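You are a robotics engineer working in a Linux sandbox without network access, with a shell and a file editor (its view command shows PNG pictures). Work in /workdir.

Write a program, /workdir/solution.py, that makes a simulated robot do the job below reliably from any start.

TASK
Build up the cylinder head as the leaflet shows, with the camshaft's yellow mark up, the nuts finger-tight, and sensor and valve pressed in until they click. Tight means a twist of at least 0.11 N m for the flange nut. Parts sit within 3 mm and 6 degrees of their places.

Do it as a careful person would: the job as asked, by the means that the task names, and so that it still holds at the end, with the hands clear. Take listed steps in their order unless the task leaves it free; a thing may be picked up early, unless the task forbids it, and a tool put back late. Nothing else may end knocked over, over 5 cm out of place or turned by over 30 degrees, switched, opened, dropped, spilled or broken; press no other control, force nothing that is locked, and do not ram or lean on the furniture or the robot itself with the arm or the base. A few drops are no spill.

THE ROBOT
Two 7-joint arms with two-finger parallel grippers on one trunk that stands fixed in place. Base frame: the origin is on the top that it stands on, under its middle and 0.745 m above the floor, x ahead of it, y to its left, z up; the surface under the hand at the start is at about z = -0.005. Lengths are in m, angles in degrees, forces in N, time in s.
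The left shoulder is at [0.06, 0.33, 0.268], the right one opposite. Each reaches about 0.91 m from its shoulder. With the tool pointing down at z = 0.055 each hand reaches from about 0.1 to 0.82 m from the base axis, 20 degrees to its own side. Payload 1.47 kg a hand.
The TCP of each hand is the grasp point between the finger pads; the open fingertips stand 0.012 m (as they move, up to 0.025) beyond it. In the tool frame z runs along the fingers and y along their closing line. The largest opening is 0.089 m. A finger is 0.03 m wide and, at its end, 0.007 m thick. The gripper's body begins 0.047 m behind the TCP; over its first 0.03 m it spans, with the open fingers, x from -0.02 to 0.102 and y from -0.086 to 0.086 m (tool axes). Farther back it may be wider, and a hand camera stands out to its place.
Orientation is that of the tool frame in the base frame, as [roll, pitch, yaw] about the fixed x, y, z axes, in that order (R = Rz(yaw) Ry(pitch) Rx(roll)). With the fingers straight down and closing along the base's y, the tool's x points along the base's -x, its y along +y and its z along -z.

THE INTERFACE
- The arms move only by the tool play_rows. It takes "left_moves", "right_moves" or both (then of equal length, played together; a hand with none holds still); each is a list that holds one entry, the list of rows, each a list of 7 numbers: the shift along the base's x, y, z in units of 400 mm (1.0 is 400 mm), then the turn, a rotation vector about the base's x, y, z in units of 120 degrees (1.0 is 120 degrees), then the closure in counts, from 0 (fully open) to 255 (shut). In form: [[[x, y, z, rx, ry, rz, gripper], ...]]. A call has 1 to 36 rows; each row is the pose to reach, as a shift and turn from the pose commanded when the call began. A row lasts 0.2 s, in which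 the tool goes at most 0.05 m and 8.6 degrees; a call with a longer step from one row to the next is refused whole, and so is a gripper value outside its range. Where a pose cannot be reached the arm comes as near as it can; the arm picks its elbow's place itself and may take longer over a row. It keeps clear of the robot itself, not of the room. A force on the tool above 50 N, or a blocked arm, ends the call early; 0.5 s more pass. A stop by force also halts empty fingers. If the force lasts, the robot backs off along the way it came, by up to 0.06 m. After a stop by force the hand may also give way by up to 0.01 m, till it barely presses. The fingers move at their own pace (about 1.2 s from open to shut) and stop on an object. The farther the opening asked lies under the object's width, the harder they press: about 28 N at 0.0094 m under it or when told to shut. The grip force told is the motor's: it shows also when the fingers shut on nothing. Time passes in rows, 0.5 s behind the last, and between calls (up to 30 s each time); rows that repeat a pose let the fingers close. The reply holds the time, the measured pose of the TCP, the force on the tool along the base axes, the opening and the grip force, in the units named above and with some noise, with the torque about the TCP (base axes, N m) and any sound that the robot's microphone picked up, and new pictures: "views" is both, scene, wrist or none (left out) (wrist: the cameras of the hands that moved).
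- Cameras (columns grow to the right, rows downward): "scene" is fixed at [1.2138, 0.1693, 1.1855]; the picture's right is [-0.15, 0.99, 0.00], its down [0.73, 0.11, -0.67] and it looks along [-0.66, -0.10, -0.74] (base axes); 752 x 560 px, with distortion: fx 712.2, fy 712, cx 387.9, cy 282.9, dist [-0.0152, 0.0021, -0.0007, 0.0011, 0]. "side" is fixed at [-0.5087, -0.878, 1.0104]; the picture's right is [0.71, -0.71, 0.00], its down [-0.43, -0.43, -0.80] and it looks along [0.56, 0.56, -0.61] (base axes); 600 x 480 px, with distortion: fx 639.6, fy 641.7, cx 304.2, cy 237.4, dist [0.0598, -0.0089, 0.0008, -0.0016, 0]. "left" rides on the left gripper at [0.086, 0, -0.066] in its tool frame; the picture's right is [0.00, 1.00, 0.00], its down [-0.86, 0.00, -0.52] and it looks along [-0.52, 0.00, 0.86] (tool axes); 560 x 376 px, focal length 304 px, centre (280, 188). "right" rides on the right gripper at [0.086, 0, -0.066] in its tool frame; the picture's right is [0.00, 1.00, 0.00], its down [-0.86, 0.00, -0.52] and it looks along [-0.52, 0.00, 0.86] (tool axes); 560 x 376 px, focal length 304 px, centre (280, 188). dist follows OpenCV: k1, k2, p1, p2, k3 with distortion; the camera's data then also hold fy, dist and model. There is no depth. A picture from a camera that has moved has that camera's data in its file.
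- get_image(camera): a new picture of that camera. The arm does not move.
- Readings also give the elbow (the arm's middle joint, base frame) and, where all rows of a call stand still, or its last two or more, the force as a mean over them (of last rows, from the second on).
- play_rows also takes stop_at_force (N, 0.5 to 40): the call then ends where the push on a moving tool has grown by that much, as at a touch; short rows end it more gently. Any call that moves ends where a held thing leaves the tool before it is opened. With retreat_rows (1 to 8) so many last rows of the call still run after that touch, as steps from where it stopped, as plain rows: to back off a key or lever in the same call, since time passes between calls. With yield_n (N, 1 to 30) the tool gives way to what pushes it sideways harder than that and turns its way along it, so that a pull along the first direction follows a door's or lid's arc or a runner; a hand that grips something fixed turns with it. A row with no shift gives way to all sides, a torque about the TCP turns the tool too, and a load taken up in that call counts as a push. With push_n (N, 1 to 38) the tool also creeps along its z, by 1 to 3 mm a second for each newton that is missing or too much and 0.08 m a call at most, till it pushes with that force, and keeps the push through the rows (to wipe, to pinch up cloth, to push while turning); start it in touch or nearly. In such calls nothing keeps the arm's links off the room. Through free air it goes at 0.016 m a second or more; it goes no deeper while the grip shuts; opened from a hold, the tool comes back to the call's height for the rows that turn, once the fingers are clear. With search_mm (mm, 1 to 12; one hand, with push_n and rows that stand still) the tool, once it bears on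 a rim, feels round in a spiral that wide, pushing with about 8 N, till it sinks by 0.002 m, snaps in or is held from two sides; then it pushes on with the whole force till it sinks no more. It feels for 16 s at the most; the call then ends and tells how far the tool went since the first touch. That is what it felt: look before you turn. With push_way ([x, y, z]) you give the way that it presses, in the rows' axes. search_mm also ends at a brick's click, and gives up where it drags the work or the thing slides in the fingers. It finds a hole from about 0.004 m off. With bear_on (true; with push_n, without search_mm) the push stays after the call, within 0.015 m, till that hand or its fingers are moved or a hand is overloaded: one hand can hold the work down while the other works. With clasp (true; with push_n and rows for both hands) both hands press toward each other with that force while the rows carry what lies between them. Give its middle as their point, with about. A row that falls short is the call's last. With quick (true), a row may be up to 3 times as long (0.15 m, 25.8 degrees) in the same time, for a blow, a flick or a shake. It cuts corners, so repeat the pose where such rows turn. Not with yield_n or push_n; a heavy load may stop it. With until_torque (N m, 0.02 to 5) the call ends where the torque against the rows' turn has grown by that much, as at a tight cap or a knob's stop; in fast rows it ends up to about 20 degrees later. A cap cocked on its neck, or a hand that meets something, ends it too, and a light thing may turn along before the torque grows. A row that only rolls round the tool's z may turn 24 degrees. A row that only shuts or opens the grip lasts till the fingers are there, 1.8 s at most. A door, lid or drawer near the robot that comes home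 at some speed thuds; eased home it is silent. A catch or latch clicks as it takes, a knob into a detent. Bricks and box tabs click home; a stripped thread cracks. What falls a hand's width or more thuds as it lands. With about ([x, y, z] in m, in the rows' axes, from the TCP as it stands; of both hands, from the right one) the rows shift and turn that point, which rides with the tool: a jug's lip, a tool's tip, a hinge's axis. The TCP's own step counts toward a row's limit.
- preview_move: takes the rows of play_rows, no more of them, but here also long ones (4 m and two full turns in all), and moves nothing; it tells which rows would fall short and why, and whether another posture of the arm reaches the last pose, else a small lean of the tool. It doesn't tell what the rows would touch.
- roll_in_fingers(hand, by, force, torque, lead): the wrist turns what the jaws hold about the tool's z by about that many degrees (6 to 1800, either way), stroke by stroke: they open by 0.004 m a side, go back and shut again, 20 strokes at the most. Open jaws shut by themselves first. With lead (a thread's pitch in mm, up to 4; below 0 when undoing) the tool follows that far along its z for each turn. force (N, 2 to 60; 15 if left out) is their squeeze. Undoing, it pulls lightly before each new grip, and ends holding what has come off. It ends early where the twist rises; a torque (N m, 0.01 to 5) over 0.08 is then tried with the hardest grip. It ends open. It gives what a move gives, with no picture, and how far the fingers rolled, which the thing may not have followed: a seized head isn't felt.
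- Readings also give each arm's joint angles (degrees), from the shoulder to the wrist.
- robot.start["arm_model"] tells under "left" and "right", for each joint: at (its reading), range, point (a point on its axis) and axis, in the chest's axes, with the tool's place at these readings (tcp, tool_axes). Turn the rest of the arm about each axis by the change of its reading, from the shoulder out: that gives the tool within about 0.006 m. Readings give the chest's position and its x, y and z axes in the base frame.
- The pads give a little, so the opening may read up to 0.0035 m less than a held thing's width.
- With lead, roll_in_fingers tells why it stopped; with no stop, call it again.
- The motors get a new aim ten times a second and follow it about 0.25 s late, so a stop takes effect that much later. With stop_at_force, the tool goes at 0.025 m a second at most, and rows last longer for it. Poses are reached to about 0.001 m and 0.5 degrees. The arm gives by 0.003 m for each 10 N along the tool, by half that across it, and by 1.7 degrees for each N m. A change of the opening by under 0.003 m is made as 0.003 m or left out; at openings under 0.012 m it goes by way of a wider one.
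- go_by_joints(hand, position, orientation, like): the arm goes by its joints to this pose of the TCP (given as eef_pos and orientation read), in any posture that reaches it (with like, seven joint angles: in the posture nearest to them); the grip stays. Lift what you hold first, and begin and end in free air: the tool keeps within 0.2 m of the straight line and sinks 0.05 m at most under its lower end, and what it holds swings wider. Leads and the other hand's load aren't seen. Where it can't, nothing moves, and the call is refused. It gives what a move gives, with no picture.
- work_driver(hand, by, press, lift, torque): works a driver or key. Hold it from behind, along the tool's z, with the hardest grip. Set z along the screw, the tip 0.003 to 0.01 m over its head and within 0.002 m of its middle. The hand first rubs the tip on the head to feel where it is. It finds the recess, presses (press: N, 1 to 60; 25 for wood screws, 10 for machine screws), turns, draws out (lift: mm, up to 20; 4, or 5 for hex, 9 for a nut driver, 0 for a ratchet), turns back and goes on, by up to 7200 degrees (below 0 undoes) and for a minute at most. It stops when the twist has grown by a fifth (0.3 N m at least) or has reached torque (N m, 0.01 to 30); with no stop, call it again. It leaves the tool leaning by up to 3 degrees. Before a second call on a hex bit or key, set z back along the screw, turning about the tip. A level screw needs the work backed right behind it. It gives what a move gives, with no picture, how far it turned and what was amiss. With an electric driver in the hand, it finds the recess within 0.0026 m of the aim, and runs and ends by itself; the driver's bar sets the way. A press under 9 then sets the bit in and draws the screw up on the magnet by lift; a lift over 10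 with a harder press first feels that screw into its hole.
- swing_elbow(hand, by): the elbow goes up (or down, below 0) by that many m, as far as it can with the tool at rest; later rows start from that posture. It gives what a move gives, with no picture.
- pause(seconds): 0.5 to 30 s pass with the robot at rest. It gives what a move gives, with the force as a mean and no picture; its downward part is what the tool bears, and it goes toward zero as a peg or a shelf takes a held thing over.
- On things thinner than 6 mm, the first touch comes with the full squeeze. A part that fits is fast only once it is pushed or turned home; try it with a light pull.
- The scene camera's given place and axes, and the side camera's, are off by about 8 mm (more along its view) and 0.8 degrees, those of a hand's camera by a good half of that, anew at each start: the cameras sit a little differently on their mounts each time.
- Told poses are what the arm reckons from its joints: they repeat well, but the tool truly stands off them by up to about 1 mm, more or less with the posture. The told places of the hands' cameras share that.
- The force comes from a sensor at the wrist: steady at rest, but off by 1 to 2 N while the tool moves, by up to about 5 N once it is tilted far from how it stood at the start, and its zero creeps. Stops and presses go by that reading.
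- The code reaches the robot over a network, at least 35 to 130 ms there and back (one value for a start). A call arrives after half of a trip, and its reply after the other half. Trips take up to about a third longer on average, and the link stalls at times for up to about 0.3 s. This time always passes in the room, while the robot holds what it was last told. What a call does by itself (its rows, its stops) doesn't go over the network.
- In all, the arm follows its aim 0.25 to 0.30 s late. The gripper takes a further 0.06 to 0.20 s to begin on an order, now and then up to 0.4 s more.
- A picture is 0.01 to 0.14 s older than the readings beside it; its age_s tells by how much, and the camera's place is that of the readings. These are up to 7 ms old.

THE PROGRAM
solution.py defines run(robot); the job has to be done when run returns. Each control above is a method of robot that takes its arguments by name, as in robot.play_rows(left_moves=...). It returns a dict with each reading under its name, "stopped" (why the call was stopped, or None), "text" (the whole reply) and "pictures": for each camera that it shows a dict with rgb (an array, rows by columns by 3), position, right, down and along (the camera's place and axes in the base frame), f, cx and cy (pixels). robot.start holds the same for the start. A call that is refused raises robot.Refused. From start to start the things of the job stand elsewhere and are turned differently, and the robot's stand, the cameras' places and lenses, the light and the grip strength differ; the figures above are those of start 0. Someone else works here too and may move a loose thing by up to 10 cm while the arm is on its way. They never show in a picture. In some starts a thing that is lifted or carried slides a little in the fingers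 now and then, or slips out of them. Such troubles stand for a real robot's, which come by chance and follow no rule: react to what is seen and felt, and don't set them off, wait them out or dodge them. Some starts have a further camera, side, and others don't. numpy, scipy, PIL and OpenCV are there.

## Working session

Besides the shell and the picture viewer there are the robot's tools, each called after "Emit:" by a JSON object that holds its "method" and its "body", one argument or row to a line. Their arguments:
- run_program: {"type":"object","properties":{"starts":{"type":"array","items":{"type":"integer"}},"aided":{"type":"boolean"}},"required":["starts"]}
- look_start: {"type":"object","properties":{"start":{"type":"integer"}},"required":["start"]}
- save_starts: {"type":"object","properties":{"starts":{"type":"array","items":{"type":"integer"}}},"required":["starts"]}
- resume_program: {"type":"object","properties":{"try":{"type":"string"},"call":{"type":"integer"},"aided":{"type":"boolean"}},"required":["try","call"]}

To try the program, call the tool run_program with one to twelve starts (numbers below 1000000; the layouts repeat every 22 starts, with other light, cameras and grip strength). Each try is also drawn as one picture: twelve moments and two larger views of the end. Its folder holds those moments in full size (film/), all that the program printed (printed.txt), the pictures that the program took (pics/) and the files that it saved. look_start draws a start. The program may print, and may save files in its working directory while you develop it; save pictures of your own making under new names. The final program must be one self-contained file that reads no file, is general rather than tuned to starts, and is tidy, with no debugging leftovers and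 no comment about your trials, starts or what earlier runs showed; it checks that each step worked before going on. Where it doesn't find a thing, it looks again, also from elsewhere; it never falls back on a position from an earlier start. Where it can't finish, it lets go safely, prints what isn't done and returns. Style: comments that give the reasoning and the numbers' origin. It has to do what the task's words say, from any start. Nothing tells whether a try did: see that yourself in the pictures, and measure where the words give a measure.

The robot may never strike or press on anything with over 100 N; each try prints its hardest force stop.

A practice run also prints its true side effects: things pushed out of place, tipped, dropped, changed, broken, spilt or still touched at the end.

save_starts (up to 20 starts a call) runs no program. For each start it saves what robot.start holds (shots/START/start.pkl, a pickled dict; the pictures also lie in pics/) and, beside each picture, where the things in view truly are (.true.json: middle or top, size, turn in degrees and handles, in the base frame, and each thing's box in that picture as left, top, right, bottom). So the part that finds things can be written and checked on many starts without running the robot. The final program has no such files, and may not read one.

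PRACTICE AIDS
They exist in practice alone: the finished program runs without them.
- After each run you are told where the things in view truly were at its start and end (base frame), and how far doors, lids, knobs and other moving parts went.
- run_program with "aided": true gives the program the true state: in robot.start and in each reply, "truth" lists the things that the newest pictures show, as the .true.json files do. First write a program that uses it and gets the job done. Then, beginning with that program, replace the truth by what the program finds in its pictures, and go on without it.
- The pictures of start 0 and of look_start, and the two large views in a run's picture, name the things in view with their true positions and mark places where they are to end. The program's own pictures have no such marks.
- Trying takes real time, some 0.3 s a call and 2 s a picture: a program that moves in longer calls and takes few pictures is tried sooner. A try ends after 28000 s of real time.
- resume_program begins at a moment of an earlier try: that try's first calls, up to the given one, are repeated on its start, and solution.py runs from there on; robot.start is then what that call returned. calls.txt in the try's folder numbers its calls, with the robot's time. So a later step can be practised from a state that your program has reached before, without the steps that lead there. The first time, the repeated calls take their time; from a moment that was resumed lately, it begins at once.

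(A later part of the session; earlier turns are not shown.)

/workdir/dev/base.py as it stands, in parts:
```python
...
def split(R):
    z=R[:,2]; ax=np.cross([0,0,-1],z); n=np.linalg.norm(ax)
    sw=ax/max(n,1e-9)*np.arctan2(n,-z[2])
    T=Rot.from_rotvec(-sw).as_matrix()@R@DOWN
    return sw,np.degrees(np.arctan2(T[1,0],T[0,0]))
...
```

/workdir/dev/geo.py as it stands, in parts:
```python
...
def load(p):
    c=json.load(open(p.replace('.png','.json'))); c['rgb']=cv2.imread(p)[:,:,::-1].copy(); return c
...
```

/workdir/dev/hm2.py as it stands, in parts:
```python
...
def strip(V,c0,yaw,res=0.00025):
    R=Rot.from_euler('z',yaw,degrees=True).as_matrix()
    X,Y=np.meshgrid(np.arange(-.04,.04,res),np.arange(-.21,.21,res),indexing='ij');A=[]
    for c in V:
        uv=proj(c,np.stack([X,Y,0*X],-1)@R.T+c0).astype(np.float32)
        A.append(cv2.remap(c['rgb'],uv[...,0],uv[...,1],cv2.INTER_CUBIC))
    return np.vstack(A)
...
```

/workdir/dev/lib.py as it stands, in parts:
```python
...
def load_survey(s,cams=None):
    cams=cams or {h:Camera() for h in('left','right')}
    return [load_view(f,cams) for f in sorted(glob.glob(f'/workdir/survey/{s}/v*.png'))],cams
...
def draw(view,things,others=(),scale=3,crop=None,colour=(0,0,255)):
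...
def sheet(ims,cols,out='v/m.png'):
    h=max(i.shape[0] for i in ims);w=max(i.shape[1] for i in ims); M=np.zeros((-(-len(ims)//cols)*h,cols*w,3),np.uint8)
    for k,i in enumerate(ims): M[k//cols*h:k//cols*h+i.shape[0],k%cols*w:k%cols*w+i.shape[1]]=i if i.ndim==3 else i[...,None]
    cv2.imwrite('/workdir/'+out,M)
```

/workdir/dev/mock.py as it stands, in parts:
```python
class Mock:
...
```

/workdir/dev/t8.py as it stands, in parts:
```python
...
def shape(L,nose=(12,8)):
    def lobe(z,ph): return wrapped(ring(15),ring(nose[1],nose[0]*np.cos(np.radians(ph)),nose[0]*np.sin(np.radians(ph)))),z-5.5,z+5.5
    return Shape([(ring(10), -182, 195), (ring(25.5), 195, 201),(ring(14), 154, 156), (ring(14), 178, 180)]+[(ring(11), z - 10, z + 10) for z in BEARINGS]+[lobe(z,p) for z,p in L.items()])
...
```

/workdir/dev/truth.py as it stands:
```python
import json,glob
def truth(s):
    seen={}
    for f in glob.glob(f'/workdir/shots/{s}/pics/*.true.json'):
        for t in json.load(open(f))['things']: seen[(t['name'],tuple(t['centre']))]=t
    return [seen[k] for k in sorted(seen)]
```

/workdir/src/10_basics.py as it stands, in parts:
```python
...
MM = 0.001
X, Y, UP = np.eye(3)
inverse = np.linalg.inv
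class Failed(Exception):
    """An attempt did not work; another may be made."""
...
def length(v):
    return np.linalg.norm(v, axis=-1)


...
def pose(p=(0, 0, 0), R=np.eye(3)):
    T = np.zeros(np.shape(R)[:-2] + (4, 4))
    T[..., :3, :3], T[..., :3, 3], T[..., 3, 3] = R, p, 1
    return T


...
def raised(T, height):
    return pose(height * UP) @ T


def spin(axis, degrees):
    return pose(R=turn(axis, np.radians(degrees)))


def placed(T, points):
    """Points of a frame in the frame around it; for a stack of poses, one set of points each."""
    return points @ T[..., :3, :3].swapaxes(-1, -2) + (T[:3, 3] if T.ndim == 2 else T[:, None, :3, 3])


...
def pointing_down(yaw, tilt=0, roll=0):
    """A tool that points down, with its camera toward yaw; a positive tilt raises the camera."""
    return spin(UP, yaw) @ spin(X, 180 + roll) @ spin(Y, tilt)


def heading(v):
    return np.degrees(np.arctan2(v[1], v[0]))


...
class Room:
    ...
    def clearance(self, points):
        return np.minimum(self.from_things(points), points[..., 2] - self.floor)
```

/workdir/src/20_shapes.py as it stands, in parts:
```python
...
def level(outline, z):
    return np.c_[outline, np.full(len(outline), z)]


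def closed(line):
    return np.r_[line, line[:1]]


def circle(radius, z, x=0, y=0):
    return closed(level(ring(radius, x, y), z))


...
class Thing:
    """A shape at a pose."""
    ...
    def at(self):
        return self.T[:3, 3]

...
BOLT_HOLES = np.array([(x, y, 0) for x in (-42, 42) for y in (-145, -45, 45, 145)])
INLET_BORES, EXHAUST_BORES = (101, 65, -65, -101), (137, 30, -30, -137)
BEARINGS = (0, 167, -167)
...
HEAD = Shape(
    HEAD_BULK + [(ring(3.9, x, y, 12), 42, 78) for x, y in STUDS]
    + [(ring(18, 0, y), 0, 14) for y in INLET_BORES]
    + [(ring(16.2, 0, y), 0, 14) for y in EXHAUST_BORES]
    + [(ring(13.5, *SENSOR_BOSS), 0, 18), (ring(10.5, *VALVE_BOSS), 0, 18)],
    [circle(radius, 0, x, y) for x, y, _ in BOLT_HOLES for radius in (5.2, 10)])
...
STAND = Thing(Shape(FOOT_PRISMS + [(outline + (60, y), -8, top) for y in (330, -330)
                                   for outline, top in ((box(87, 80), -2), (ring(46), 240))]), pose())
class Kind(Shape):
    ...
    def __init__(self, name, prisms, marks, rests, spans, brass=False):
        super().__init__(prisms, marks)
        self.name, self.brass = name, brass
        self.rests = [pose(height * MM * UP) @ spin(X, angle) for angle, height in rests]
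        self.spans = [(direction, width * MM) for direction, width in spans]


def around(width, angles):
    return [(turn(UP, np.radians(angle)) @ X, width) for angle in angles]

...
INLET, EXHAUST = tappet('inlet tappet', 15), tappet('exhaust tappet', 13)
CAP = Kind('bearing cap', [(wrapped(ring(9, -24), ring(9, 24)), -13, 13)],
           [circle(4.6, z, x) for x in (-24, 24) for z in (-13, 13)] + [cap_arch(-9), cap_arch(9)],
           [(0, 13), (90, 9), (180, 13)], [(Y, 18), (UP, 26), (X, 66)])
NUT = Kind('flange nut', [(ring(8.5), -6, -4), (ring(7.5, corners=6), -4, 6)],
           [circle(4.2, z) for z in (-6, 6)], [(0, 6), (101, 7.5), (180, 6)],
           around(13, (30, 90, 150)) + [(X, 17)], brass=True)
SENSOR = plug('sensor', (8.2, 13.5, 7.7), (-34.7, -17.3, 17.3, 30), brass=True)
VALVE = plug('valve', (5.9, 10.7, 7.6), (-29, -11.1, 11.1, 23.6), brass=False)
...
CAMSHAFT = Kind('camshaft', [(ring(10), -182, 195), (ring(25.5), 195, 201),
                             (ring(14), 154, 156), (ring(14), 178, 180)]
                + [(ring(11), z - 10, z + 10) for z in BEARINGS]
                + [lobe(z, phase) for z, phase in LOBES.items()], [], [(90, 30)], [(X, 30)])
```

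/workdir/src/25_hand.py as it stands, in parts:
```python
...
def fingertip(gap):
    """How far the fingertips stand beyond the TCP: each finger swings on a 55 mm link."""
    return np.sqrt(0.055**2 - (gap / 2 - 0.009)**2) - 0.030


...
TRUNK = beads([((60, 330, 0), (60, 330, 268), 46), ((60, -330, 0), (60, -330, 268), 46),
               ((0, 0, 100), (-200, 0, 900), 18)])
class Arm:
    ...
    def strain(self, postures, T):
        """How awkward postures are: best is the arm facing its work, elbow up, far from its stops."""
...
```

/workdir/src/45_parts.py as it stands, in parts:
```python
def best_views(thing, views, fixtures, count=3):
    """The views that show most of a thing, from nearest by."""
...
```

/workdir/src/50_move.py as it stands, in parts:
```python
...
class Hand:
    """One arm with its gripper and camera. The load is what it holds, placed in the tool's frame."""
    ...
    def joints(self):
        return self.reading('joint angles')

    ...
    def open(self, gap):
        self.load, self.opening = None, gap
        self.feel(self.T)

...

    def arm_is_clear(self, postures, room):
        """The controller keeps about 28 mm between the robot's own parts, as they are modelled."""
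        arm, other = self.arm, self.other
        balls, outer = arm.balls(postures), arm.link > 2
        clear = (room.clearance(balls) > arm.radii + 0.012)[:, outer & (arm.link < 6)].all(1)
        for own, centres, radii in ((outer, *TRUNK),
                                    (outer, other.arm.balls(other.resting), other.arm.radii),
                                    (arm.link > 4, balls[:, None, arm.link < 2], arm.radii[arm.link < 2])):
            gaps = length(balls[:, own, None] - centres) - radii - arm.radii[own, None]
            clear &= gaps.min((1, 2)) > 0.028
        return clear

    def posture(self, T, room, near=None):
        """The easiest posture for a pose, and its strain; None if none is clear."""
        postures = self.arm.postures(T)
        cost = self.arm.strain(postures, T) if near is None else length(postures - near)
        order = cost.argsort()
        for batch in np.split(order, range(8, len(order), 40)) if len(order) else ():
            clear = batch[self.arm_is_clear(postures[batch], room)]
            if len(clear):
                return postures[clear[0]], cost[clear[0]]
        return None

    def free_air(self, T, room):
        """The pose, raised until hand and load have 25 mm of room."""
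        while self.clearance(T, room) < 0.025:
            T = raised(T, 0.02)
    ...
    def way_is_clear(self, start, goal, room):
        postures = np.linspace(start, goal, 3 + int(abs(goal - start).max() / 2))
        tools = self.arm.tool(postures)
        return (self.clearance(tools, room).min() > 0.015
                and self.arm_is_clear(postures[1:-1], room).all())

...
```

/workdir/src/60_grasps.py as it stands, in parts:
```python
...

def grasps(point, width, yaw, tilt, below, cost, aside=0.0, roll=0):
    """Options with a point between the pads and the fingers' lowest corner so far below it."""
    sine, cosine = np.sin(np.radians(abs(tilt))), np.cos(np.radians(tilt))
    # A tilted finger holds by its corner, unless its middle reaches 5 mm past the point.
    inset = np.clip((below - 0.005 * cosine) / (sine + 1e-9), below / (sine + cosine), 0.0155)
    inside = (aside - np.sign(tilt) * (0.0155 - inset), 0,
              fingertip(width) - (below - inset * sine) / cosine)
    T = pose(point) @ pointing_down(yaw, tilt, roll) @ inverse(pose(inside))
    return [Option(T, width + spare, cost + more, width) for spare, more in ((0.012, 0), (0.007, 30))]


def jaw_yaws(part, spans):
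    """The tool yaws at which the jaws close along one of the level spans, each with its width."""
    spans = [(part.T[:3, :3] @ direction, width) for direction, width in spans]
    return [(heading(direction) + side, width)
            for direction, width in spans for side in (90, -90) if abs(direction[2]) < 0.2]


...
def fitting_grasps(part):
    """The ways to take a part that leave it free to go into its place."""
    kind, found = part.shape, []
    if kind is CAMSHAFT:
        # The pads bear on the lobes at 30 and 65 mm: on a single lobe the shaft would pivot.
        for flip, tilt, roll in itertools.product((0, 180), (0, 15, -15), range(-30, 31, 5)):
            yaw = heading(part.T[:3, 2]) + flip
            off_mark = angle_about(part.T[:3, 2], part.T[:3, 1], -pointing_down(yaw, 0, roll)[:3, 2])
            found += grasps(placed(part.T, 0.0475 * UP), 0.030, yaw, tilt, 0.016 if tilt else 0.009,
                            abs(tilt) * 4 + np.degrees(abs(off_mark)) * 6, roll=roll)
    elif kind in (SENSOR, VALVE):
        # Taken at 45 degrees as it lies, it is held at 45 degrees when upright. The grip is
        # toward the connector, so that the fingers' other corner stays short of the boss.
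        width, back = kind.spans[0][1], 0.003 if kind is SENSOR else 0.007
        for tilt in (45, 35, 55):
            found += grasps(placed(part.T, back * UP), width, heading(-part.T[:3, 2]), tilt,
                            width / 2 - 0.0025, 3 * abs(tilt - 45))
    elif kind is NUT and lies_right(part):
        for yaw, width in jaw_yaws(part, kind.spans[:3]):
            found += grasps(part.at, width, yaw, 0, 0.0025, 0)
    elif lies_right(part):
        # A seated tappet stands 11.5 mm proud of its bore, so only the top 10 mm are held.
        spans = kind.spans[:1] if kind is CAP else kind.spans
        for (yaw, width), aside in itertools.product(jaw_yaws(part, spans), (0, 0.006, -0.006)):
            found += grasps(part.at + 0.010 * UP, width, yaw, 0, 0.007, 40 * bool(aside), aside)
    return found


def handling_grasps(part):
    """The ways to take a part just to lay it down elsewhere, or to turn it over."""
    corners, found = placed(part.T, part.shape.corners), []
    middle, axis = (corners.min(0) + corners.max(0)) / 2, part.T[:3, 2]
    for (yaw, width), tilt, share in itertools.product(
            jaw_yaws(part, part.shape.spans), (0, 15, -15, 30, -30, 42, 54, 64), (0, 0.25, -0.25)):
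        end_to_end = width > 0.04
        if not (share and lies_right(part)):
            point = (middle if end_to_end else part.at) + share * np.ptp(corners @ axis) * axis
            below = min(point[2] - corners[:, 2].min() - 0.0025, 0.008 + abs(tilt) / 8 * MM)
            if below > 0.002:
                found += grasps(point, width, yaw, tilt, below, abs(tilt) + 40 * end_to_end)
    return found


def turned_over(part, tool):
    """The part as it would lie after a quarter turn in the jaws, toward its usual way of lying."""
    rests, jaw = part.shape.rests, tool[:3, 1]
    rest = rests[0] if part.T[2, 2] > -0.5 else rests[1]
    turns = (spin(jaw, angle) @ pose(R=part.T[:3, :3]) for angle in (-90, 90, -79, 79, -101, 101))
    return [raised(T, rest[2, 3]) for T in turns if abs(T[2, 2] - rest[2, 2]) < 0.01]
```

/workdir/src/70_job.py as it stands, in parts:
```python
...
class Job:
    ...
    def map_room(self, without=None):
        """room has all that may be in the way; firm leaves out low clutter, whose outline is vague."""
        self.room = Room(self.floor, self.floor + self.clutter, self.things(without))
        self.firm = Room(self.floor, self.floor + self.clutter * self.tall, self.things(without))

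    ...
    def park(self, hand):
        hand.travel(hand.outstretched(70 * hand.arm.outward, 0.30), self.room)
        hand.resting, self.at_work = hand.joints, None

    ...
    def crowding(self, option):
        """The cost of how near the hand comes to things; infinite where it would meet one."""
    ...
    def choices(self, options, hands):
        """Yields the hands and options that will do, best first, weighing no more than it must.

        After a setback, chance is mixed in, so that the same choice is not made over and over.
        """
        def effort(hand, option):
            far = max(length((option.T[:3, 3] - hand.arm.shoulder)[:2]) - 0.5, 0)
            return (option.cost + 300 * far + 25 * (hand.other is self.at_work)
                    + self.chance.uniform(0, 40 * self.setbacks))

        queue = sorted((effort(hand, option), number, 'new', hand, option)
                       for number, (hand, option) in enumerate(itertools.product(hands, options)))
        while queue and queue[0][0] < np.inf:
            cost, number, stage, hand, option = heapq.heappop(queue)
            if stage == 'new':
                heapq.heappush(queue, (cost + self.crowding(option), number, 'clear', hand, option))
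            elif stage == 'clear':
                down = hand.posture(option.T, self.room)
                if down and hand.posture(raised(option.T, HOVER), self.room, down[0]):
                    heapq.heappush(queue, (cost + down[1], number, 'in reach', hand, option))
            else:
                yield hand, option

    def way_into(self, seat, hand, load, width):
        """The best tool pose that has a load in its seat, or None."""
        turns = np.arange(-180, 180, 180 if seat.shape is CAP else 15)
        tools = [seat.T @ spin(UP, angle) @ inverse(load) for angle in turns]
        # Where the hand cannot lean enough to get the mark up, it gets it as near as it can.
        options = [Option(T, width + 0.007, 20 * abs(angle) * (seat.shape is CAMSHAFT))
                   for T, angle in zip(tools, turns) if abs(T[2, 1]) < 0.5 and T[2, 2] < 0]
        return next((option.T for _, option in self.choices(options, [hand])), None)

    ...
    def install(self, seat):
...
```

```bash
cd /workdir && cat > dev/plan.py <<'EOF'
exec(open('dev/lib.py').read()); exec(open('dev/mock.py').read())
KINDS={k.name:k for k in(INLET,EXHAUST,CAP,NUT,SENSOR,VALVE,CAMSHAFT)}
class M2(Mock):
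    width=0
    def play_rows(s,views=None,stop_at_force=None,push_n=None,search_mm=None,push_way=None,**k):
        r=Mock.play_rows(s,**k); h='left' if 'left_moves' in k else 'right'
        if r[h+'_finger_gap']<s.width: r[h+'_finger_gap']=s.width; s.held=True
        elif getattr(s,'held',0): s.width=0; s.held=False
        r['text']=''; r['stopped']=None; return r
    def roll_in_fingers(s,hand,**k):
        s.r=dict(s.r); s.r['text']='rose to the torque'; s.r[hand+'_finger_gap']=.021; s.width=0; s.held=False; return s.r
def restore(s):
    st=pickle.load(open(f'dev/st/{s}.pkl','rb')); job=Job(M2(s)); job.head=Thing(HEAD,st['head'])
    job.clutter,job.bench,job.tall=st['clutter'],st['bench'],st['tall']
    job.loose=[Thing(KINDS[n],T) for n,T in st['loose']]; job.seats=[Thing(KINDS[n],T) for n,T in st['seats']]
    job.map_room()
    for h in job.hands: job.park(h)
    return job
def ypr(T):
    z=T[:3,2]; return f'yaw {heading(np.cross(-UP,T[:3,1])*-1):.0f} lean {np.degrees(np.arccos(-z[2]))*np.sign(-T[2,0]+1e-6):.0f}'
Hand.look=lambda s:None
fit=lambda *a,**k:(1,100)
_pick,_lay,_bring=Job.pick,Job.lay_down,Job.bring
VERB=len(sys.argv)==2
def pick(s,part,hand,g):
    s.map_room(part); c=s.crowding(g)
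    if VERB or c>60: print('  pick',part.shape.name,part.at.round(3),hand.side,ypr(g.T),'open+',round((g.opening-g.width)*1e3),'crowd',round(c))
    o=Hand.open
    def op(h,gap):
        if gap==0 and h is hand and length(h.T[:3,3]-g.T[:3,3])<.01: h.robot.width=g.width
        o(h,gap)
    Hand.open=op
    try:_pick(s,part,hand,g)
    finally: Hand.open=o
def lay(s,hand,T): print('  LAY',hand.load.shape.name,T[:3,3].round(3),ypr(T)); _lay(s,hand,T)
def bring(s,seat,hand):
    T=_bring(s,seat,hand)
    if VERB: print('  into',ypr(T),'crowd',round(s.crowding(Option(T,hand.gap+.007))),hand.joints.round(),'cpu',round(time.process_time()))
    return T
Job.pick,Job.lay_down,Job.bring=pick,lay,bring
if __name__=='__main__':
  for s in map(int,sys.argv[1:]):
    t=time.process_time(); job=restore(s); print('layout',s)
    def nosurvey(): raise Failed('survey')
    job.survey=nosurvey
    for seat in job.seats:
        try: job.install(seat)
        except Failed as e:
            print('  FAILED',seat.shape.name,seat.at.round(3),e)
            for h in job.hands: h.open(.05)
            if seat not in job.fitted: job.fitted.append(seat)
    c=Counter(job.hands[0].robot.calls); print('  cpu',round(time.process_time()-t),dict(c),flush=True)
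EOF
OMP_NUM_THREADS=1 timeout 550 python dev/plan.py 0
```

```text
layout 0
  pick inlet tappet [0.244 0.267 0.008] right yaw -150 lean nan open+ 12 crowd 0
  FAILED inlet tappet [0.312 0.097 0.106] there is no clear way
  pick inlet tappet [0.244 0.267 0.008] right yaw -150 lean nan open+ 12 crowd 0
  FAILED inlet tappet [0.311 0.061 0.106] there is no clear way
  pick inlet tappet [0.244 0.267 0.008] right yaw -150 lean nan open+ 12 crowd 0
  FAILED inlet tappet [ 0.305 -0.069  0.106] there is no clear way
  pick inlet tappet [0.509 0.204 0.008] left yaw 60 lean 0 open+ 12 crowd 0
  into yaw 72 lean 0 crowd 29 [ 62.  12.  -1. 119.   0.  49. 133.] cpu 5
  pick exhaust tappet [0.29  0.315 0.008] left yaw 60 lean 0 open+ 12 crowd 0
  into yaw 87 lean 0 crowd 85 [ 37. -21.   1. 155.   0.  46. 125.] cpu 6
  pick exhaust tappet [0.235 0.34  0.008] left yaw -90 lean 0 open+ 12 crowd 0
  into yaw 87 lean 0 crowd 30 [ 49.  -6.   1. 141.   0.  45. 138.] cpu 9
  pick exhaust tappet [0.243 0.401 0.008] left yaw 105 lean 0 open+ 12 crowd 0
  into yaw 87 lean 0 crowd 34 [132.   8. -77. 131.  11.  47. 135.] cpu 12
  pick exhaust tappet [0.26  0.555 0.008] left yaw 75 lean 0 open+ 12 crowd 0
  into yaw 87 lean 0 crowd 91 [ 64.  17.  -1. 111.   0.  51. 150.] cpu 13
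  pick camshaft [0.108 0.005 0.035] left yaw -96 lean 0 open+ 12 crowd 135
  into yaw -93 lean 0 crowd 0 [ 47. -11.   2. 142.   1.  48. -44.] cpu 14
  pick bearing cap [ 0.176 -0.196  0.008] right yaw -107 lean 0 open+ 12 crowd 0
  into yaw -3 lean 0 crowd 11 [ 51.  -8.   2. 135.   0.  53.  55.] cpu 16
  pick bearing cap [ 0.241 -0.266  0.008] left yaw -62 lean 0 open+ 12 crowd 0
  into yaw -3 lean 0 crowd 87 [ 34. -29.  -1. 153.  -0.  56.  31.] cpu 17
  pick bearing cap [ 0.506 -0.094  0.008] right yaw 70 lean 30 open+ 12 crowd 9
  LAY bearing cap [ 0.267 -0.482  0.027] yaw -20 lean 30
  pick bearing cap [ 0.26  -0.48   0.008] right yaw -20 lean 0 open+ 12 crowd 0
  into yaw 177 lean 0 crowd 2 [  34.  -33.   -0.  156.   -0.   57. -144.] cpu 20
  pick flange nut [ 0.439 -0.03   0.001] right yaw 0 lean 0 open+ 12 crowd 0
  into yaw -3 lean 0 crowd 18 [ 55. -11.   0. 136.   0.  55.  58.] cpu 21
  pick flange nut [ 0.299 -0.265  0.001] right yaw -23 lean 0 open+ 12 crowd 0
  into yaw 177 lean 0 crowd 18 [  54.   -6.   -4.  130.   -1.   56. -127.] cpu 22
  pick flange nut [ 0.3   -0.315  0.001] right yaw 126 lean 0 open+ 12 crowd 0
  into yaw -3 lean 0 crowd 17 [ 66.  16.  -2. 103.   1.  61.  67.] cpu 23
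  pick flange nut [ 0.275 -0.366  0.001] right yaw -60 lean 0 open+ 12 crowd 0
  into yaw 177 lean 0 crowd 16 [  60.   20.    0.   97.   -0.   62. -117.] cpu 24
  pick flange nut [ 0.17  -0.403  0.001] right yaw 11 lean 0 open+ 12 crowd 0
  into yaw 177 lean 0 crowd 17 [  37.  -39.   -0.  157.   -0.   62. -141.] cpu 25
  pick flange nut [ 0.352 -0.483  0.001] right yaw -71 lean 0 open+ 12 crowd 0
  into yaw -3 lean 0 crowd 17 [ 30. -30.   1. 151.   0.  58.  33.] cpu 26
  FAILED valve [0.268 0.081 0.123] no valve can be gripped
  pick sensor [0.278 0.489 0.009] left yaw -51 lean -45 open+ 12 crowd 4
  into yaw -168 lean 45 crowd 0 [ 80.  10.   6. 127. -53.  64. -49.] cpu 28
  cpu 28 {'J': 79, 'r': 288, 'X': 14}/workdir/dev/plan.py:20: RuntimeWarning: invalid value encountered in arccos
  z=T[:3,2]; return f'yaw {heading(np.cross(-UP,T[:3,1])*-1):.0f} lean {np.degrees(np.arccos(-z[2]))*np.sign(-T[2,0]+1e-6):.0f}'
```

```bash
cd /workdir && sed -i 's/np.arccos(-z\[2\])/np.arccos(min(1,-z[2]))/' dev/plan.py && cat > /tmp/d1.py <<'EOF'
__name__='x'; import sys; sys.argv=['x','0']
exec(open('dev/plan.py').read())
for s in range(22):
    st=pickle.load(open(f'dev/st/{s}.pkl','rb')); B=inverse(st['head'])
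    for n,T in st['loose']:
        L=B@T; c=placed(L,KINDS[n].corners); d=np.hypot(np.maximum(abs(c[:,0])-.067,0),np.maximum(abs(c[:,1])-.184,0)).min()
        if d<.035: print(s,n,T[:3,3].round(3),'in head',(L[:2,3]*1e3).round(),'gap',round(d*1e3),'zaxis hd',round(heading(L[:3,2])),'x hd',round(heading(L[:3,0])))
EOF
python /tmp/d1.py
```

```text
0 valve [0.223 0.185 0.006] in head [-93. 185.] gap 7 zaxis hd -59 x hd 31
1 valve [0.467 0.28  0.003] in head [ 69. 222.] gap 18 zaxis hd 30 x hd 120
2 bearing cap [ 0.366 -0.122  0.006] in head [ -43. -223.] gap 19 zaxis hd 0 x hd 27
2 exhaust tappet [0.316 0.093 0.006] in head [-92.  -8.] gap 12 zaxis hd 0 x hd 0
2 flange nut [ 0.305 -0.068 -0.001] in head [-103. -169.] gap 28 zaxis hd 0 x hd 3
2 valve [0.524 0.213 0.003] in head [116. 111.] gap 24 zaxis hd -161 x hd -71
3 camshaft [0.242 0.047 0.035] in head [-103.    8.] gap 16 zaxis hd 88 x hd 178
3 inlet tappet [0.434 0.089 0.008] in head [88. 57.] gap 6 zaxis hd 0 x hd 2
3 flange nut [ 0.298 -0.186  0.001] in head [ -39. -222.] gap 30 zaxis hd 0 x hd -10
4 inlet tappet [0.281 0.142 0.012] in head [-107.   54.] gap 25 zaxis hd 0 x hd 1
5 inlet tappet [0.313 0.275 0.007] in head [-74. 217.] gap 19 zaxis hd 0 x hd 4
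5 flange nut [ 0.421 -0.174 -0.   ] in head [  68. -222.] gap 30 zaxis hd 0 x hd -15
5 flange nut [ 0.292 -0.161 -0.   ] in head [ -62. -219.] gap 27 zaxis hd 0 x hd 34
5 flange nut [ 0.283 -0.071 -0.   ] in head [ -77. -130.] gap 2 zaxis hd 0 x hd 7
6 valve [0.302 0.068 0.01 ] in head [-82. 123.] gap 4 zaxis hd 91 x hd -179
7 exhaust tappet [0.331 0.164 0.007] in head [-33. 229.] gap 32 zaxis hd 0 x hd -3
7 bearing cap [ 0.45  -0.292  0.007] in head [  63. -233.] gap 17 zaxis hd 0 x hd 105
8 inlet tappet [0.304 0.305 0.006] in head [-47. 216.] gap 18 zaxis hd 0 x hd -5
8 flange nut [ 0.468  0.03  -0.001] in head [ 91. -72.] gap 15 zaxis hd 0 x hd -5
8 sensor [0.47  0.171 0.006] in head [105.  68.] gap 9 zaxis hd 149 x hd -121
9 inlet tappet [0.293 0.139 0.014] in head [-88.  53.] gap 6 zaxis hd 0 x hd 2
9 bearing cap [ 0.37  -0.147  0.014] in head [  -3. -231.] gap 15 zaxis hd 0 x hd 108
10 inlet tappet [0.498 0.227 0.007] in head [93. 65.] gap 11 zaxis hd 0 x hd 6
11 inlet tappet [0.346 0.083 0.011] in head [-33. 230.] gap 31 zaxis hd 0 x hd -7
11 flange nut [ 0.51  -0.348  0.004] in head [  78. -218.] gap 27 zaxis hd 0 x hd 3
11 flange nut [ 0.358 -0.359  0.004] in head [ -75. -210.] gap 19 zaxis hd 0 x hd -6
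12 bearing cap [ 0.496 -0.067  0.009] in head [111. -36.] gap 15 zaxis hd 0 x hd 35
12 sensor [0.505 0.033 0.01 ] in head [114.  64.] gap 24 zaxis hd -62 x hd 28
12 valve [0.473 0.112 0.007] in head [ 79. 141.] gap 0 zaxis hd -108 x hd -18
13 flange nut [ 0.285 -0.231  0.003] in head [ -94. -200.] gap 23 zaxis hd 0 x hd -17
13 bearing cap [ 0.465 -0.246  0.01 ] in head [  86. -219.] gap 9 zaxis hd 0 x hd 134
13 bearing cap [ 0.365 -0.236  0.01 ] in head [ -14. -206.] gap 2 zaxis hd 0 x hd 27
14 camshaft [0.294 0.118 0.031] in head [-106.   10.] gap 2 zaxis hd 83 x hd 173
14 bearing cap [ 0.498 -0.096  0.005] in head [  84. -216.] gap 26 zaxis hd 0 x hd 52
14 flange nut [ 0.43  -0.08  -0.002] in head [  17. -196.] gap 3 zaxis hd 0 x hd -4
15 bearing cap [ 0.408 -0.295  0.009] in head [  46. -230.] gap 19 zaxis hd 0 x hd 131
15 inlet tappet [0.448 0.138 0.009] in head [ 93. 202.] gap 17 zaxis hd 0 x hd -1
15 flange nut [ 0.333 -0.27   0.002] in head [ -29. -203.] gap 11 zaxis hd 0 x hd -32
15 valve [0.438 0.029 0.007] in head [81. 94.] gap 1 zaxis hd 101 x hd -169
16 exhaust tappet [0.502 0.338 0.004] in head [104. 200.] gap 28 zaxis hd 0 x hd 5
16 valve [0.296 0.245 0.002] in head [-93.  90.] gap 2 zaxis hd 9 x hd 99
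17 camshaft [0.201 0.071 0.039] in head [-122.   65.] gap 30 zaxis hd 85 x hd 175
17 bearing cap [ 0.377 -0.2    0.013] in head [  59. -203.] gap 3 zaxis hd 0 x hd 162
17 sensor [0.452 0.156 0.014] in head [127. 154.] gap 30 zaxis hd -153 x hd -63
18 camshaft [0.277 0.029 0.032] in head [-123.   10.] gap 20 zaxis hd 84 x hd 174
18 bearing cap [ 0.456 -0.224  0.006] in head [  50. -247.] gap 34 zaxis hd 0 x hd 124
19 exhaust tappet [0.287 0.098 0.011] in head [-87. 209.] gap 19 zaxis hd 0 x hd 0
19 flange nut [ 0.306 -0.334  0.004] in head [ -66. -223.] gap 31 zaxis hd 0 x hd -13
19 sensor [ 0.491 -0.058  0.012] in head [118.  55.] gap 15 zaxis hd -11 x hd 79
20 inlet tappet [0.402 0.361 0.003] in head [ 32. 214.] gap 15 zaxis hd 0 x hd 1
20 exhaust tappet [0.275 0.225 0.003] in head [-92.  76.] gap 12 zaxis hd 0 x hd 1
20 flange nut [ 0.434 -0.076 -0.004] in head [  73. -222.] gap 30 zaxis hd 0 x hd -4
20 sensor [0.466 0.326 0.004] in head [ 97. 180.] gap 9 zaxis hd -117 x hd -27
21 flange nut [ 0.362 -0.118 -0.001] in head [   4. -207.] gap 14 zaxis hd 0 x hd 9
```

```bash
cd /workdir && cat > /tmp/d2.py <<'EOF'
__name__='x'; import sys; sys.argv=['x','0']
exec(open('dev/plan.py').read())
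for s in range(22):
    st=pickle.load(open(f'dev/st/{s}.pkl','rb')); B=inverse(st['head']); P=np.array([T[:3,3] for n,T in st['loose']])
    for t in truth(s):
        if any(k in t['name'] for k in('tappet','cap','nut')):
            d=length((P-t['centre'])[:,:2]).min()
            if d>.003: print(s,t['name'],t['centre'],(placed(B,t['centre'])*1e3).round(),'missed by',round(d*1e3))
EOF
python /tmp/d2.py; (OMP_NUM_THREADS=1 python dev/plan.py 1 2 3 4 5 6 7 8 9 10 > /tmp/a.txt 2>&1 &
OMP_NUM_THREADS=1 python dev/plan.py 11 12 13 14 15 16 17 18 19 20 21 > /tmp/b.txt 2>&1; wait); cat /tmp/a.txt /tmp/b.txt | grep -v pick | cut -c1-90
```

```text
4 inlet tappet [0.184, 0.388, 0.01] [-208.  299.  -88.] missed by 77
14 inlet tappet [0.126, 0.478, 0.005] [-250.  380.  -86.] missed by 116
17 exhaust tappet [0.15, 0.351, 0.011] [-178.  344.  -88.] missed by 143
19 flange nut [0.177, -0.445, 0.002] [-194. -335.  -95.] missed by 42
20 exhaust tappet [0.168, 0.415, 0.003] [-203.  263.  -86.] missed by 117
21 exhaust tappet [0.168, 0.414, 0.006] [-146.  340.  -86.] missed by 76
layout 1
  LAY inlet tappet [0.504 0.542 0.024] yaw 30 lean 15
  FAILED camshaft [0.373 0.067 0.133] no camshaft can be gripped
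  LAY flange nut [ 0.35  -0.24   0.025] yaw 34 lean 30
  FAILED flange nut [ 0.379 -0.101  0.165] no flange nut can be gripped
  cpu 33 {'J': 80, 'r': 349, 'X': 5}
layout 2
  LAY bearing cap [ 0.434 -0.183  0.025] yaw 27 lean -30
  LAY valve [0.35 0.45 0.02] yaw 79 lean 0
  cpu 28 {'J': 88, 'r': 376, 'X': 6}
layout 3
  LAY inlet tappet [0.265 0.545 0.027] yaw 45 lean 30
  LAY bearing cap [ 0.383 -0.474  0.027] yaw -118 lean -30
  FAILED flange nut [0.321 0.036 0.168] there is no clear way
  FAILED flange nut [0.374 0.201 0.168] there is no clear way
  FAILED flange nut [ 0.315 -0.131  0.168] there is no clear way
  FAILED flange nut [ 0.363 -0.133  0.168] there is no clear way
  LAY valve [0.38  0.54  0.023] yaw -45 lean 0
  LAY sensor [0.379 0.538 0.021] yaw -28 lean 0
  cpu 49 {'J': 84, 'r': 363, 'X': 9}
layout 4
  FAILED inlet tappet [ 0.386 -0.015  0.11 ] survey
  LAY camshaft [0.56  0.24  0.042] yaw -30 lean 0
  FAILED bearing cap [0.39  0.253 0.153] the place is out of reach
  FAILED bearing cap [ 0.385 -0.081  0.153] the place is out of reach
  LAY flange nut [ 0.38  -0.21   0.031] yaw 21 lean 30
  LAY flange nut [ 0.435 -0.241  0.03 ] yaw 13 lean -42
  LAY valve [0.381 0.542 0.029] yaw 26 lean 30
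  LAY sensor [0.385 0.546 0.031] yaw 49 lean 30
  cpu 37 {'J': 81, 'r': 376, 'X': 5}
layout 5
  LAY exhaust tappet [0.491 0.538 0.025] yaw 15 lean -42
  FAILED bearing cap [ 0.357 -0.114  0.147] no bearing cap can be gripped
  LAY flange nut [0.494 0.537 0.024] yaw 30 lean 15
  LAY flange nut [0.524 0.093 0.024] yaw -25 lean 15
  FAILED flange nut [ 0.381 -0.115  0.166] no flange nut can be gripped
  cpu 31 {'J': 85, 'r': 367, 'X': 10}
layout 6
  LAY flange nut [ 0.41  -0.39   0.032] yaw -65 lean 30
  FAILED valve [0.341 0.029 0.127] no valve can be gripped
  cpu 34 {'X': 11, 'J': 89, 'r': 326}
layout 7
  LAY inlet tappet [0.475 0.389 0.025] yaw -15 lean 15
  LAY flange nut [ 0.437 -0.324  0.025] yaw -60 lean 15
  FAILED flange nut [ 0.407 -0.228  0.167] no flange nut can be gripped
  LAY sensor [0.44  0.42  0.024] yaw 132 lean 0
  cpu 38 {'J': 88, 'r': 383, 'X': 14}
layout 8
  LAY inlet tappet [0.535 0.299 0.024] yaw -15 lean 15
  LAY camshaft [0.535 0.301 0.037] yaw 7 lean 15
  LAY flange nut [0.53  0.259 0.023] yaw 90 lean -54
  LAY flange nut [0.53  0.27  0.025] yaw 3 lean 30
  LAY flange nut [ 0.465 -0.361  0.024] yaw 7 lean -42
  LAY sensor [0.535 0.27  0.025] yaw 4 lean 15
  LAY sensor [0.53  0.27  0.023] yaw -56 lean 0
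  cpu 48 {'J': 121, 'r': 442, 'X': 21}
layout 9
  LAY exhaust tappet [0.386 0.544 0.033] yaw 30 lean 30
  LAY camshaft [0.38  0.54  0.043] yaw 29 lean 0
  LAY bearing cap [ 0.355 -0.179  0.032] yaw 16 lean 15
  LAY flange nut [ 0.405 -0.214  0.031] yaw 41 lean 15
  LAY flange nut [ 0.411 -0.215  0.032] yaw 99 lean -42
  LAY flange nut [ 0.402 -0.252  0.028] yaw 56 lean -64
  FAILED valve [0.338 0.168 0.128] no valve can be gripped
  LAY sensor [0.385 0.539 0.032] yaw 162 lean -15
  cpu 46 {'J': 100, 'r': 410, 'X': 8}
layout 10
  LAY exhaust tappet [ 0.231 -0.125  0.026] yaw -75 lean 15
  LAY flange nut [ 0.344 -0.092  0.025] yaw 18 lean 15
  LAY valve [0.53  0.45  0.022] yaw 101 lean 0
  LAY sensor [ 0.2   -0.064  0.021] yaw 63 lean -15
  cpu 28 {'J': 89, 'r': 401, 'X': 6}
layout 11
  LAY exhaust tappet [0.26  0.09  0.028] yaw -135 lean 0
  LAY exhaust tappet [0.26  0.09  0.028] yaw -120 lean 0
  LAY exhaust tappet [0.26  0.09  0.028] yaw -120 lean 0
  LAY exhaust tappet [0.26  0.09  0.028] yaw -120 lean 0
  FAILED exhaust tappet [ 0.423 -0.277  0.109] the exhaust tappet would not lie as it must
  LAY bearing cap [ 0.383 -0.543  0.025] yaw -42 lean 30
  LAY flange nut [ 0.434 -0.419  0.028] yaw -12 lean 15
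  LAY flange nut [ 0.404 -0.477  0.028] yaw -29 lean 15
  LAY flange nut [ 0.41 -0.48  0.03] yaw -20 lean 30
  LAY sensor [ 0.411 -0.478  0.023] yaw -24 lean 0
  cpu 58 {'J': 93, 'r': 442, 'X': 5}
layout 12
  LAY exhaust tappet [0.417 0.42  0.028] yaw 0 lean 30
  LAY camshaft [0.41  0.42  0.033] yaw -58 lean 0
  LAY flange nut [ 0.41  -0.48   0.028] yaw -131 lean -30
  LAY flange nut [ 0.44  -0.305  0.027] yaw 91 lean -42
  FAILED flange nut [ 0.403 -0.193  0.169] survey
  FAILED valve [0.347 0.059 0.124] no valve can be gripped
  cpu 30 {'J': 90, 'r': 361, 'X': 6}
layout 13
  FAILED bearing cap [0.37  0.138 0.151] no bearing cap can be gripped
  FAILED bearing cap [ 0.378 -0.196  0.151] no bearing cap can be gripped
  LAY flange nut [ 0.38  -0.54   0.029] yaw -19 lean 30
  FAILED valve [0.328 0.053 0.125] no valve can be gripped
  LAY sensor [0.444 0.392 0.024] yaw -114 lean -15
  cpu 38 {'J': 86, 'r': 314, 'X': 17}
layout 14
  FAILED inlet tappet [0.407 0.014 0.103] survey
  FAILED camshaft [0.4   0.114 0.132] no camshaft can be gripped
  LAY bearing cap [ 0.197 -0.023  0.024] yaw -64 lean -30
  LAY flange nut [ 0.404 -0.183  0.023] yaw 31 lean 15
  FAILED flange nut [ 0.435 -0.051  0.165] no flange nut can be gripped
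  LAY sensor [0.56  0.3   0.023] yaw -58 lean 0
  cpu 29 {'J': 77, 'r': 351, 'X': 5}
layout 15
  LAY bearing cap [ 0.267 -0.54   0.028] yaw -3 lean 30
  LAY flange nut [ 0.396 -0.45   0.023] yaw -1 lean -64
  FAILED valve [0.313 0.016 0.124] no valve can be gripped
  cpu 40 {'J': 97, 'r': 344, 'X': 13}
layout 16
  FAILED bearing cap [ 0.366 -0.019  0.144] no bearing cap can be gripped
  LAY flange nut [ 0.375 -0.124  0.021] yaw 38 lean 15
  LAY valve [ 0.382 -0.118  0.021] yaw 34 lean 15
  cpu 32 {'J': 88, 'r': 361, 'X': 4}
layout 17
  FAILED exhaust tappet [ 0.319 -0.133  0.111] survey
  FAILED camshaft [0.322 0.004 0.14 ] no camshaft can be gripped
  FAILED bearing cap [ 0.319 -0.163  0.154] no bearing cap can be gripped
  LAY flange nut [ 0.345 -0.506  0.031] yaw -42 lean 15
  FAILED valve [0.279 0.088 0.128] survey
  LAY sensor [0.5   0.33  0.031] yaw -94 lean 0
  cpu 26 {'J': 78, 'r': 300, 'X': 9}
layout 18
  FAILED inlet tappet [ 0.403 -0.079  0.104] no inlet tappet can be gripped
  LAY bearing cap [ 0.294 -0.507  0.021] yaw -144 lean -30
  cpu 25 {'J': 79, 'r': 350, 'X': 6}
layout 19
  LAY inlet tappet [0.357 0.39  0.03 ] yaw 0 lean 30
  FAILED exhaust tappet [ 0.372 -0.249  0.109] there is no clear way
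  FAILED camshaft [ 0.373 -0.112  0.138] no camshaft can be gripped
  LAY flange nut [0.335 0.2   0.028] yaw -33 lean 15
  LAY flange nut [0.323 0.21  0.026] yaw -3 lean 0
  LAY flange nut [0.323 0.21  0.026] yaw -3 lean 0
  LAY flange nut [0.323 0.21  0.026] yaw -3 lean 0
  FAILED flange nut [0.398 0.055 0.171] the flange nut would not lie as it must
  LAY flange nut [ 0.374 -0.537  0.029] yaw -30 lean 15
  LAY flange nut [ 0.38 -0.54  0.03] yaw -49 lean 30
  cpu 80 {'J': 94, 'r': 403, 'X': 11}
layout 20
  LAY inlet tappet [0.294 0.542 0.021] yaw 30 lean 15
  FAILED exhaust tappet [0.362 0.011 0.101] survey
  LAY bearing cap [ 0.199 -0.034  0.018] yaw -99 lean 30
  FAILED valve [0.323 0.232 0.118] there is no clear way
  FAILED sensor [0.319 0.066 0.124] no sensor can be gripped
  cpu 28 {'J': 74, 'r': 301, 'X': 4}
layout 21
  FAILED exhaust tappet [ 0.352 -0.049  0.104] survey
  LAY camshaft [0.5   0.27  0.036] yaw 96 lean 0
  LAY flange nut [ 0.396 -0.236  0.021] yaw -16 lean -64
  FAILED flange nut [ 0.378 -0.077  0.166] survey
  LAY sensor [0.505 0.234 0.025] yaw -49 lean 30
  cpu 39 {'J': 93, 'r': 364, 'X': 10}
```

```bash
cd /workdir && cat > /tmp/d3.py <<'EOF'
__name__='x'; import sys; sys.argv=['x','0']
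exec(open('dev/plan.py').read())
ims=[]
for s,loc in ((5,(-77,-130)),(13,(-14,-206)),(14,(17,-196)),(17,(59,-203)),(115,(81,94)),(106,(-82,123)),(100,(-93,185)),(12,(79,141))):
    st=pickle.load(open(f'dev/st/{s%100}.pkl','rb')); V,cams=load_survey(s)
    for c,d in zip(cams.values(),st['cams']): c.__dict__=d
    head=Thing(HEAD,st['head']); P=[Thing(KINDS[n],T) for n,T in st['loose']]
    p=min(P,key=lambda p:length(placed(inverse(head.T),p.at)[:2]*1e3-loc))
    v=best_views(p,V,[head,STAND])[0]
    ims.append(cv2.resize(draw(v,[p,head],[head],scale=4,crop=45),(360,360)))
sheet(ims,4)
EOF
python /tmp/d3.py
```

```text
(no output)
```

View /workdir/v/m.png

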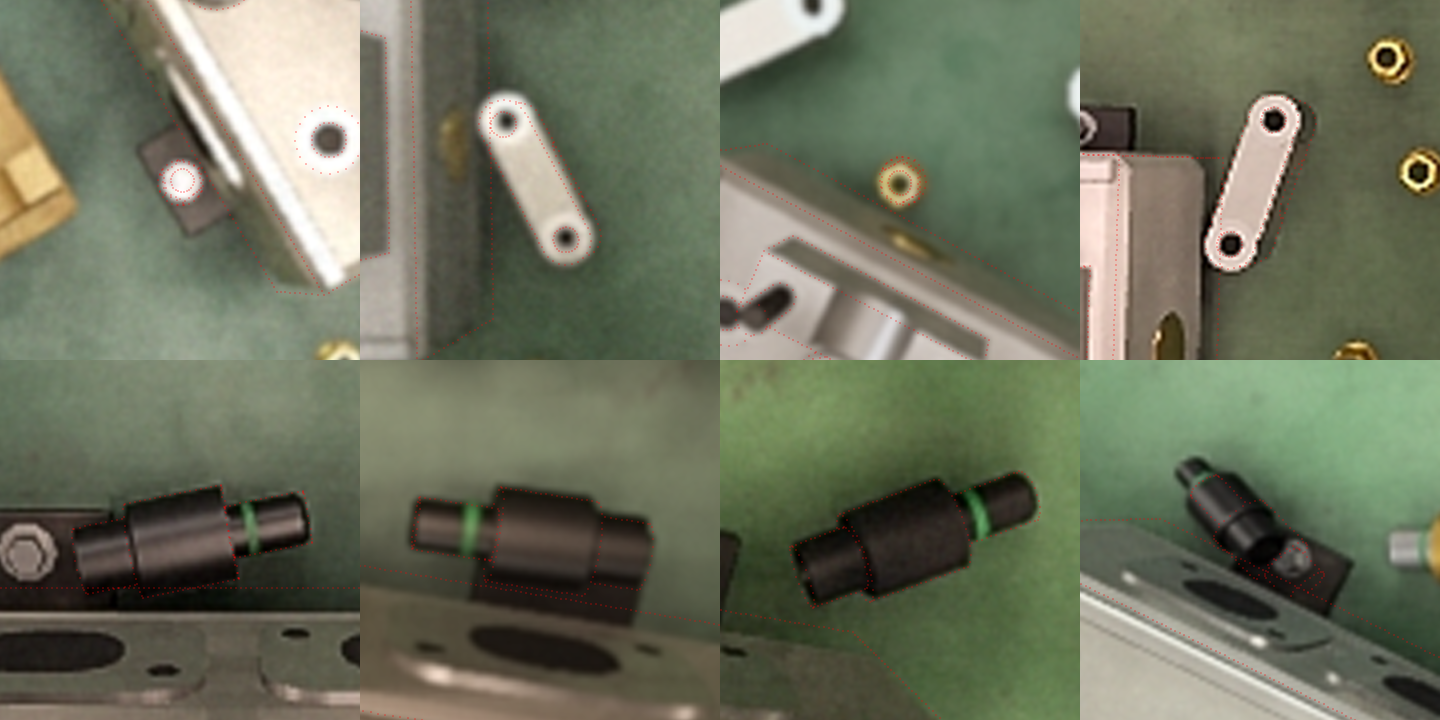

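```bash
cd /workdir && python - <<'EOF'
import re
def sub(f,a,b):
    s=open(f).read(); assert s.count(a)==1,(f,a,s.count(a)); open(f,'w').write(s.replace(a,b))
open('dev/ed.py','w').write('''def sub(f,a,b):
    import glob
    f=glob.glob(f'/workdir/src/{f}*.py')[0] if '/' not in f else f
    s=open(f).read(); assert s.count(a)==1,(f,a,s.count(a)); open(f,'w').write(s.replace(a,b))
def redef(f,name,new):
    import glob,re
    f=glob.glob(f'/workdir/src/{f}*.py')[0]; L=open(f).read().split('\\n')
    i=[k for k,l in enumerate(L) if re.match(rf'\\s*(def|class) {name}\\b',l)]; assert len(i)==1,(name,i); i=i[0]
    ind=len(L[i])-len(L[i].lstrip()); j=i+1
    while j<len(L) and (not L[j].strip() or len(L[j])-len(L[j].lstrip())>ind): j+=1
    while not L[j-1].strip(): j-=1
    if not new:
        while j<len(L) and not L[j].strip(): j+=1
    open(f,'w').write('\\n'.join(L[:i]+(new.strip('\\n').split('\\n') if new else [])+L[j:]))
''')
exec(open('dev/ed.py').read())
sub('20','''        self.spans = [(direction, width * MM) for direction, width in spans]
''','''        self.spans = [(direction, width * MM) for direction, width in spans]
        self.surface = np.concatenate([
            level(dotted(a, b), z) for outline, low, high in self.prisms
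            for a, b in itertools.pairwise(closed(outline)) for z, in [*dotted([low], [high]), [high]]])
''')
sub('20','''def circle(radius''','''def dotted(a, b):
    """Points at most 3 mm apart, from a up to b."""
    return np.linspace(a, b, 1 + int(math.dist(a, b) / 0.003), endpoint=False)


def circle(radius''')
sub('20','(101, 65, -65, -101), (137, 30, -30, -137)','(-101, -65, 65, 101), (-137, -30, 30, 137)')
redef('60','handling_grasps','''
def handling_grasps(part, wall):
    """The ways to take a part just to lay it down again. Beside a wall the jaws must close along it."""
    if part.shape is CAMSHAFT:
        return fitting_grasps(part)
    surface, found = placed(part.T, part.shape.surface), []
    foot = np.r_[surface[:, :2].mean(0), surface[:, 2].min()]
    yaws = [yaw for yaw, _ in jaw_yaws(part, part.shape.spans)] + [wall + 90 * k for k in range(4)]
    for yaw, tilt, aside, height in itertools.product(
            yaws, (0, 9, -9, 20, -20, 31, -31, 42, -42, 53, -53, 64), range(-21, 22, 3), (2.5, 8)):
        corner = 15.5 * np.sin(np.radians(abs(tilt)))
        tips = (pose(foot) @ spin(UP, yaw) @ pose(np.array([aside, 0, height + corner]) * MM)
                @ pointing_down(0, tilt))
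        found += pinch(part, tips, abs(tilt))
    return found


def pinch(part, tips, cost):
    """Options with the middle of the fingers' ends at a pose, if the part can be held that way."""
    def depth(points):
        return np.minimum(0.0155 - abs(points[..., 0]), -points[..., 2])

    inside = inverse(tips) @ part.T
    surface = placed(inside, part.shape.surface)
    between, firmly = (surface[depth(surface) > margin] for margin in (0, 0.003))
    # The pads must bear with their faces: their edges would squeeze the part out.
    if len(firmly) < 8 or np.ptp(between[:, 1]) > np.ptp(firmly[:, 1]) + 0.3 * MM:
        return []
    a, b = (firmly[abs(firmly[:, 1] - end(firmly[:, 1])) < 0.3 * MM].mean(0) for end in (np.min, np.max))
    width, skew = (b - a)[1], length((b - a)[::2])
    if skew > 0.45 * width:
        return []
    cost += 150 * skew / width + 8000 * max(0.006 - depth(inside[:3, 3]), 0) + 40 * (width > 0.04)
    return openings(tips @ pose((0, (a + b)[1] / 2, -fingertip(width))), width, cost)
''')
sub('60','''    T = pose(point) @ pointing_down(yaw, tilt, roll) @ inverse(pose(inside))
    return [Option(T, width + spare, cost + more, width) for spare, more in ((0.012, 0), (0.007, 30))]
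''','''    return openings(pose(point) @ pointing_down(yaw, tilt, roll) @ inverse(pose(inside)), width, cost)
''')
sub('60','''def grasps(point''','''def openings(T, width, cost):
    return [Option(T, width + spare, cost + more, width) for spare, more in ((0.012, 0), (0.007, 30))]


def grasps(point''')
sub('60','range(-30, 31, 5)','range(-45, 46, 5)')
sub('60','''    return [raised(T, rest[2, 3]) for T in turns if abs(T[2, 2] - rest[2, 2]) < 0.01]''',
'''    lies = [raised(T, rest[2, 3]) for T in turns if abs(T[2, 2] - rest[2, 2]) < 0.01]
    return [T for T in lies if placed(T, part.shape.corners)[:, 2].min() > -0.002]''')
sub('70','handling_grasps(part)','handling_grasps(part, heading(self.head.T[:, 0]))')
sub('70','abs(T[2, 1]) < 0.5','abs(T[2, 1]) < 0.75')
redef('50','arm_is_clear','''
    def slack(self, postures, room):
        """How much nearer the arm might come to anything, in each posture.

        The controller keeps about 28 mm between the robot's own parts, as they are modelled.
        """
        arm, other = self.arm, self.other
        balls, outer = arm.balls(postures), arm.link > 2
        slack = (room.clearance(balls) - arm.radii - 0.012)[:, outer & (arm.link < 6)].min(1)
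        for own, centres, radii in ((outer, *TRUNK),
                                    (outer, other.arm.balls(other.resting), other.arm.radii),
                                    (arm.link > 4, balls[:, None, arm.link < 2], arm.radii[arm.link < 2])):
            gaps = length(balls[:, own, None] - centres) - radii - arm.radii[own, None]
            slack = np.minimum(slack, gaps.min((1, 2)) - 0.028)
        return slack
''')
redef('50','posture','''
    def posture(self, T, room, near=None):
        """The easiest posture for a pose, or the nearest to another, and its cost; None if none is clear."""
        postures, best = self.arm.postures(T), None
        cost = self.arm.strain(postures, T) if near is None else length(postures - near)
        for batch in np.split(cost.argsort(), range(4, len(cost), 40)):
            if not len(batch) or (best and best[1] < cost[batch[0]]):
                break
            slack = self.slack(postures[batch], room)
            total = np.where(slack > 0, cost[batch] + 3000 * np.maximum(0.015 - slack, 0), np.inf)
            if total.min() < (best[1] if best else np.inf):
                best = postures[batch[total.argmin()]], total.min()
        return best
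''')
sub('50','''        return (self.clearance(tools, room).min() > 0.015
                and self.arm_is_clear(postures[1:-1], room).all())''','''        return self.clearance(tools, room).min() > 0.015 and self.slack(postures[1:-1], room).min() > -0.003''')
sub('70','hand.posture(raised(option.T, HOVER), self.room, down[0])','hand.posture(raised(option.T, 0.13), self.room, down[0])')
EOF
cat > /tmp/d4.py <<'EOF'
__name__='x'; import sys; sys.argv=['x','0']
exec(open('dev/plan.py').read())
for s in (1,14,17,19,4,8,9,12,21):
    job=restore(s); job.loose=[p for p in job.loose if p.shape not in(INLET,EXHAUST)]; job.fitted=job.seats[:8]
    p=[p for p in job.loose if p.shape is CAMSHAFT][0]; job.map_room(p); G=fitting_grasps(p)
    C=[job.crowding(g) for g in G]; ok=list(itertools.islice(job.choices(G,job.hands),40))
    print(s,p.at.round(3),'hd',round(heading(p.T[:3,2])),'free',sum(np.isfinite(C)),'reach',Counter(h.side for h,g in ok),[(h.side[0],ypr(g.T),job.way_into(job.seats[8],h,inverse(g.T)@p.T,g.width) is not None) for h,g in ok[:3]])
EOF
OMP_NUM_THREADS=1 python /tmp/d4.py
```

```text
1 [0.14  0.084 0.012] hd 86 free 0 reach Counter() []
14 [0.294 0.118 0.031] hd 86 free 0 reach Counter() []
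17 [0.201 0.071 0.039] hd 84 free 0 reach Counter() []
19 [ 0.164 -0.199  0.017] hd 85 free 0 reach Counter() []
4 [0.205 0.073 0.037] hd 90 free 0 reach Counter() []
8 [0.223 0.147 0.031] hd 97 free 0 reach Counter() []
9 [0.23  0.088 0.04 ] hd 89 free 0 reach Counter() []
12 [ 0.189 -0.125  0.016] hd 92 free 0 reach Counter() []
21 [0.198 0.075 0.032] hd 96 free 0 reach Counter() []
```

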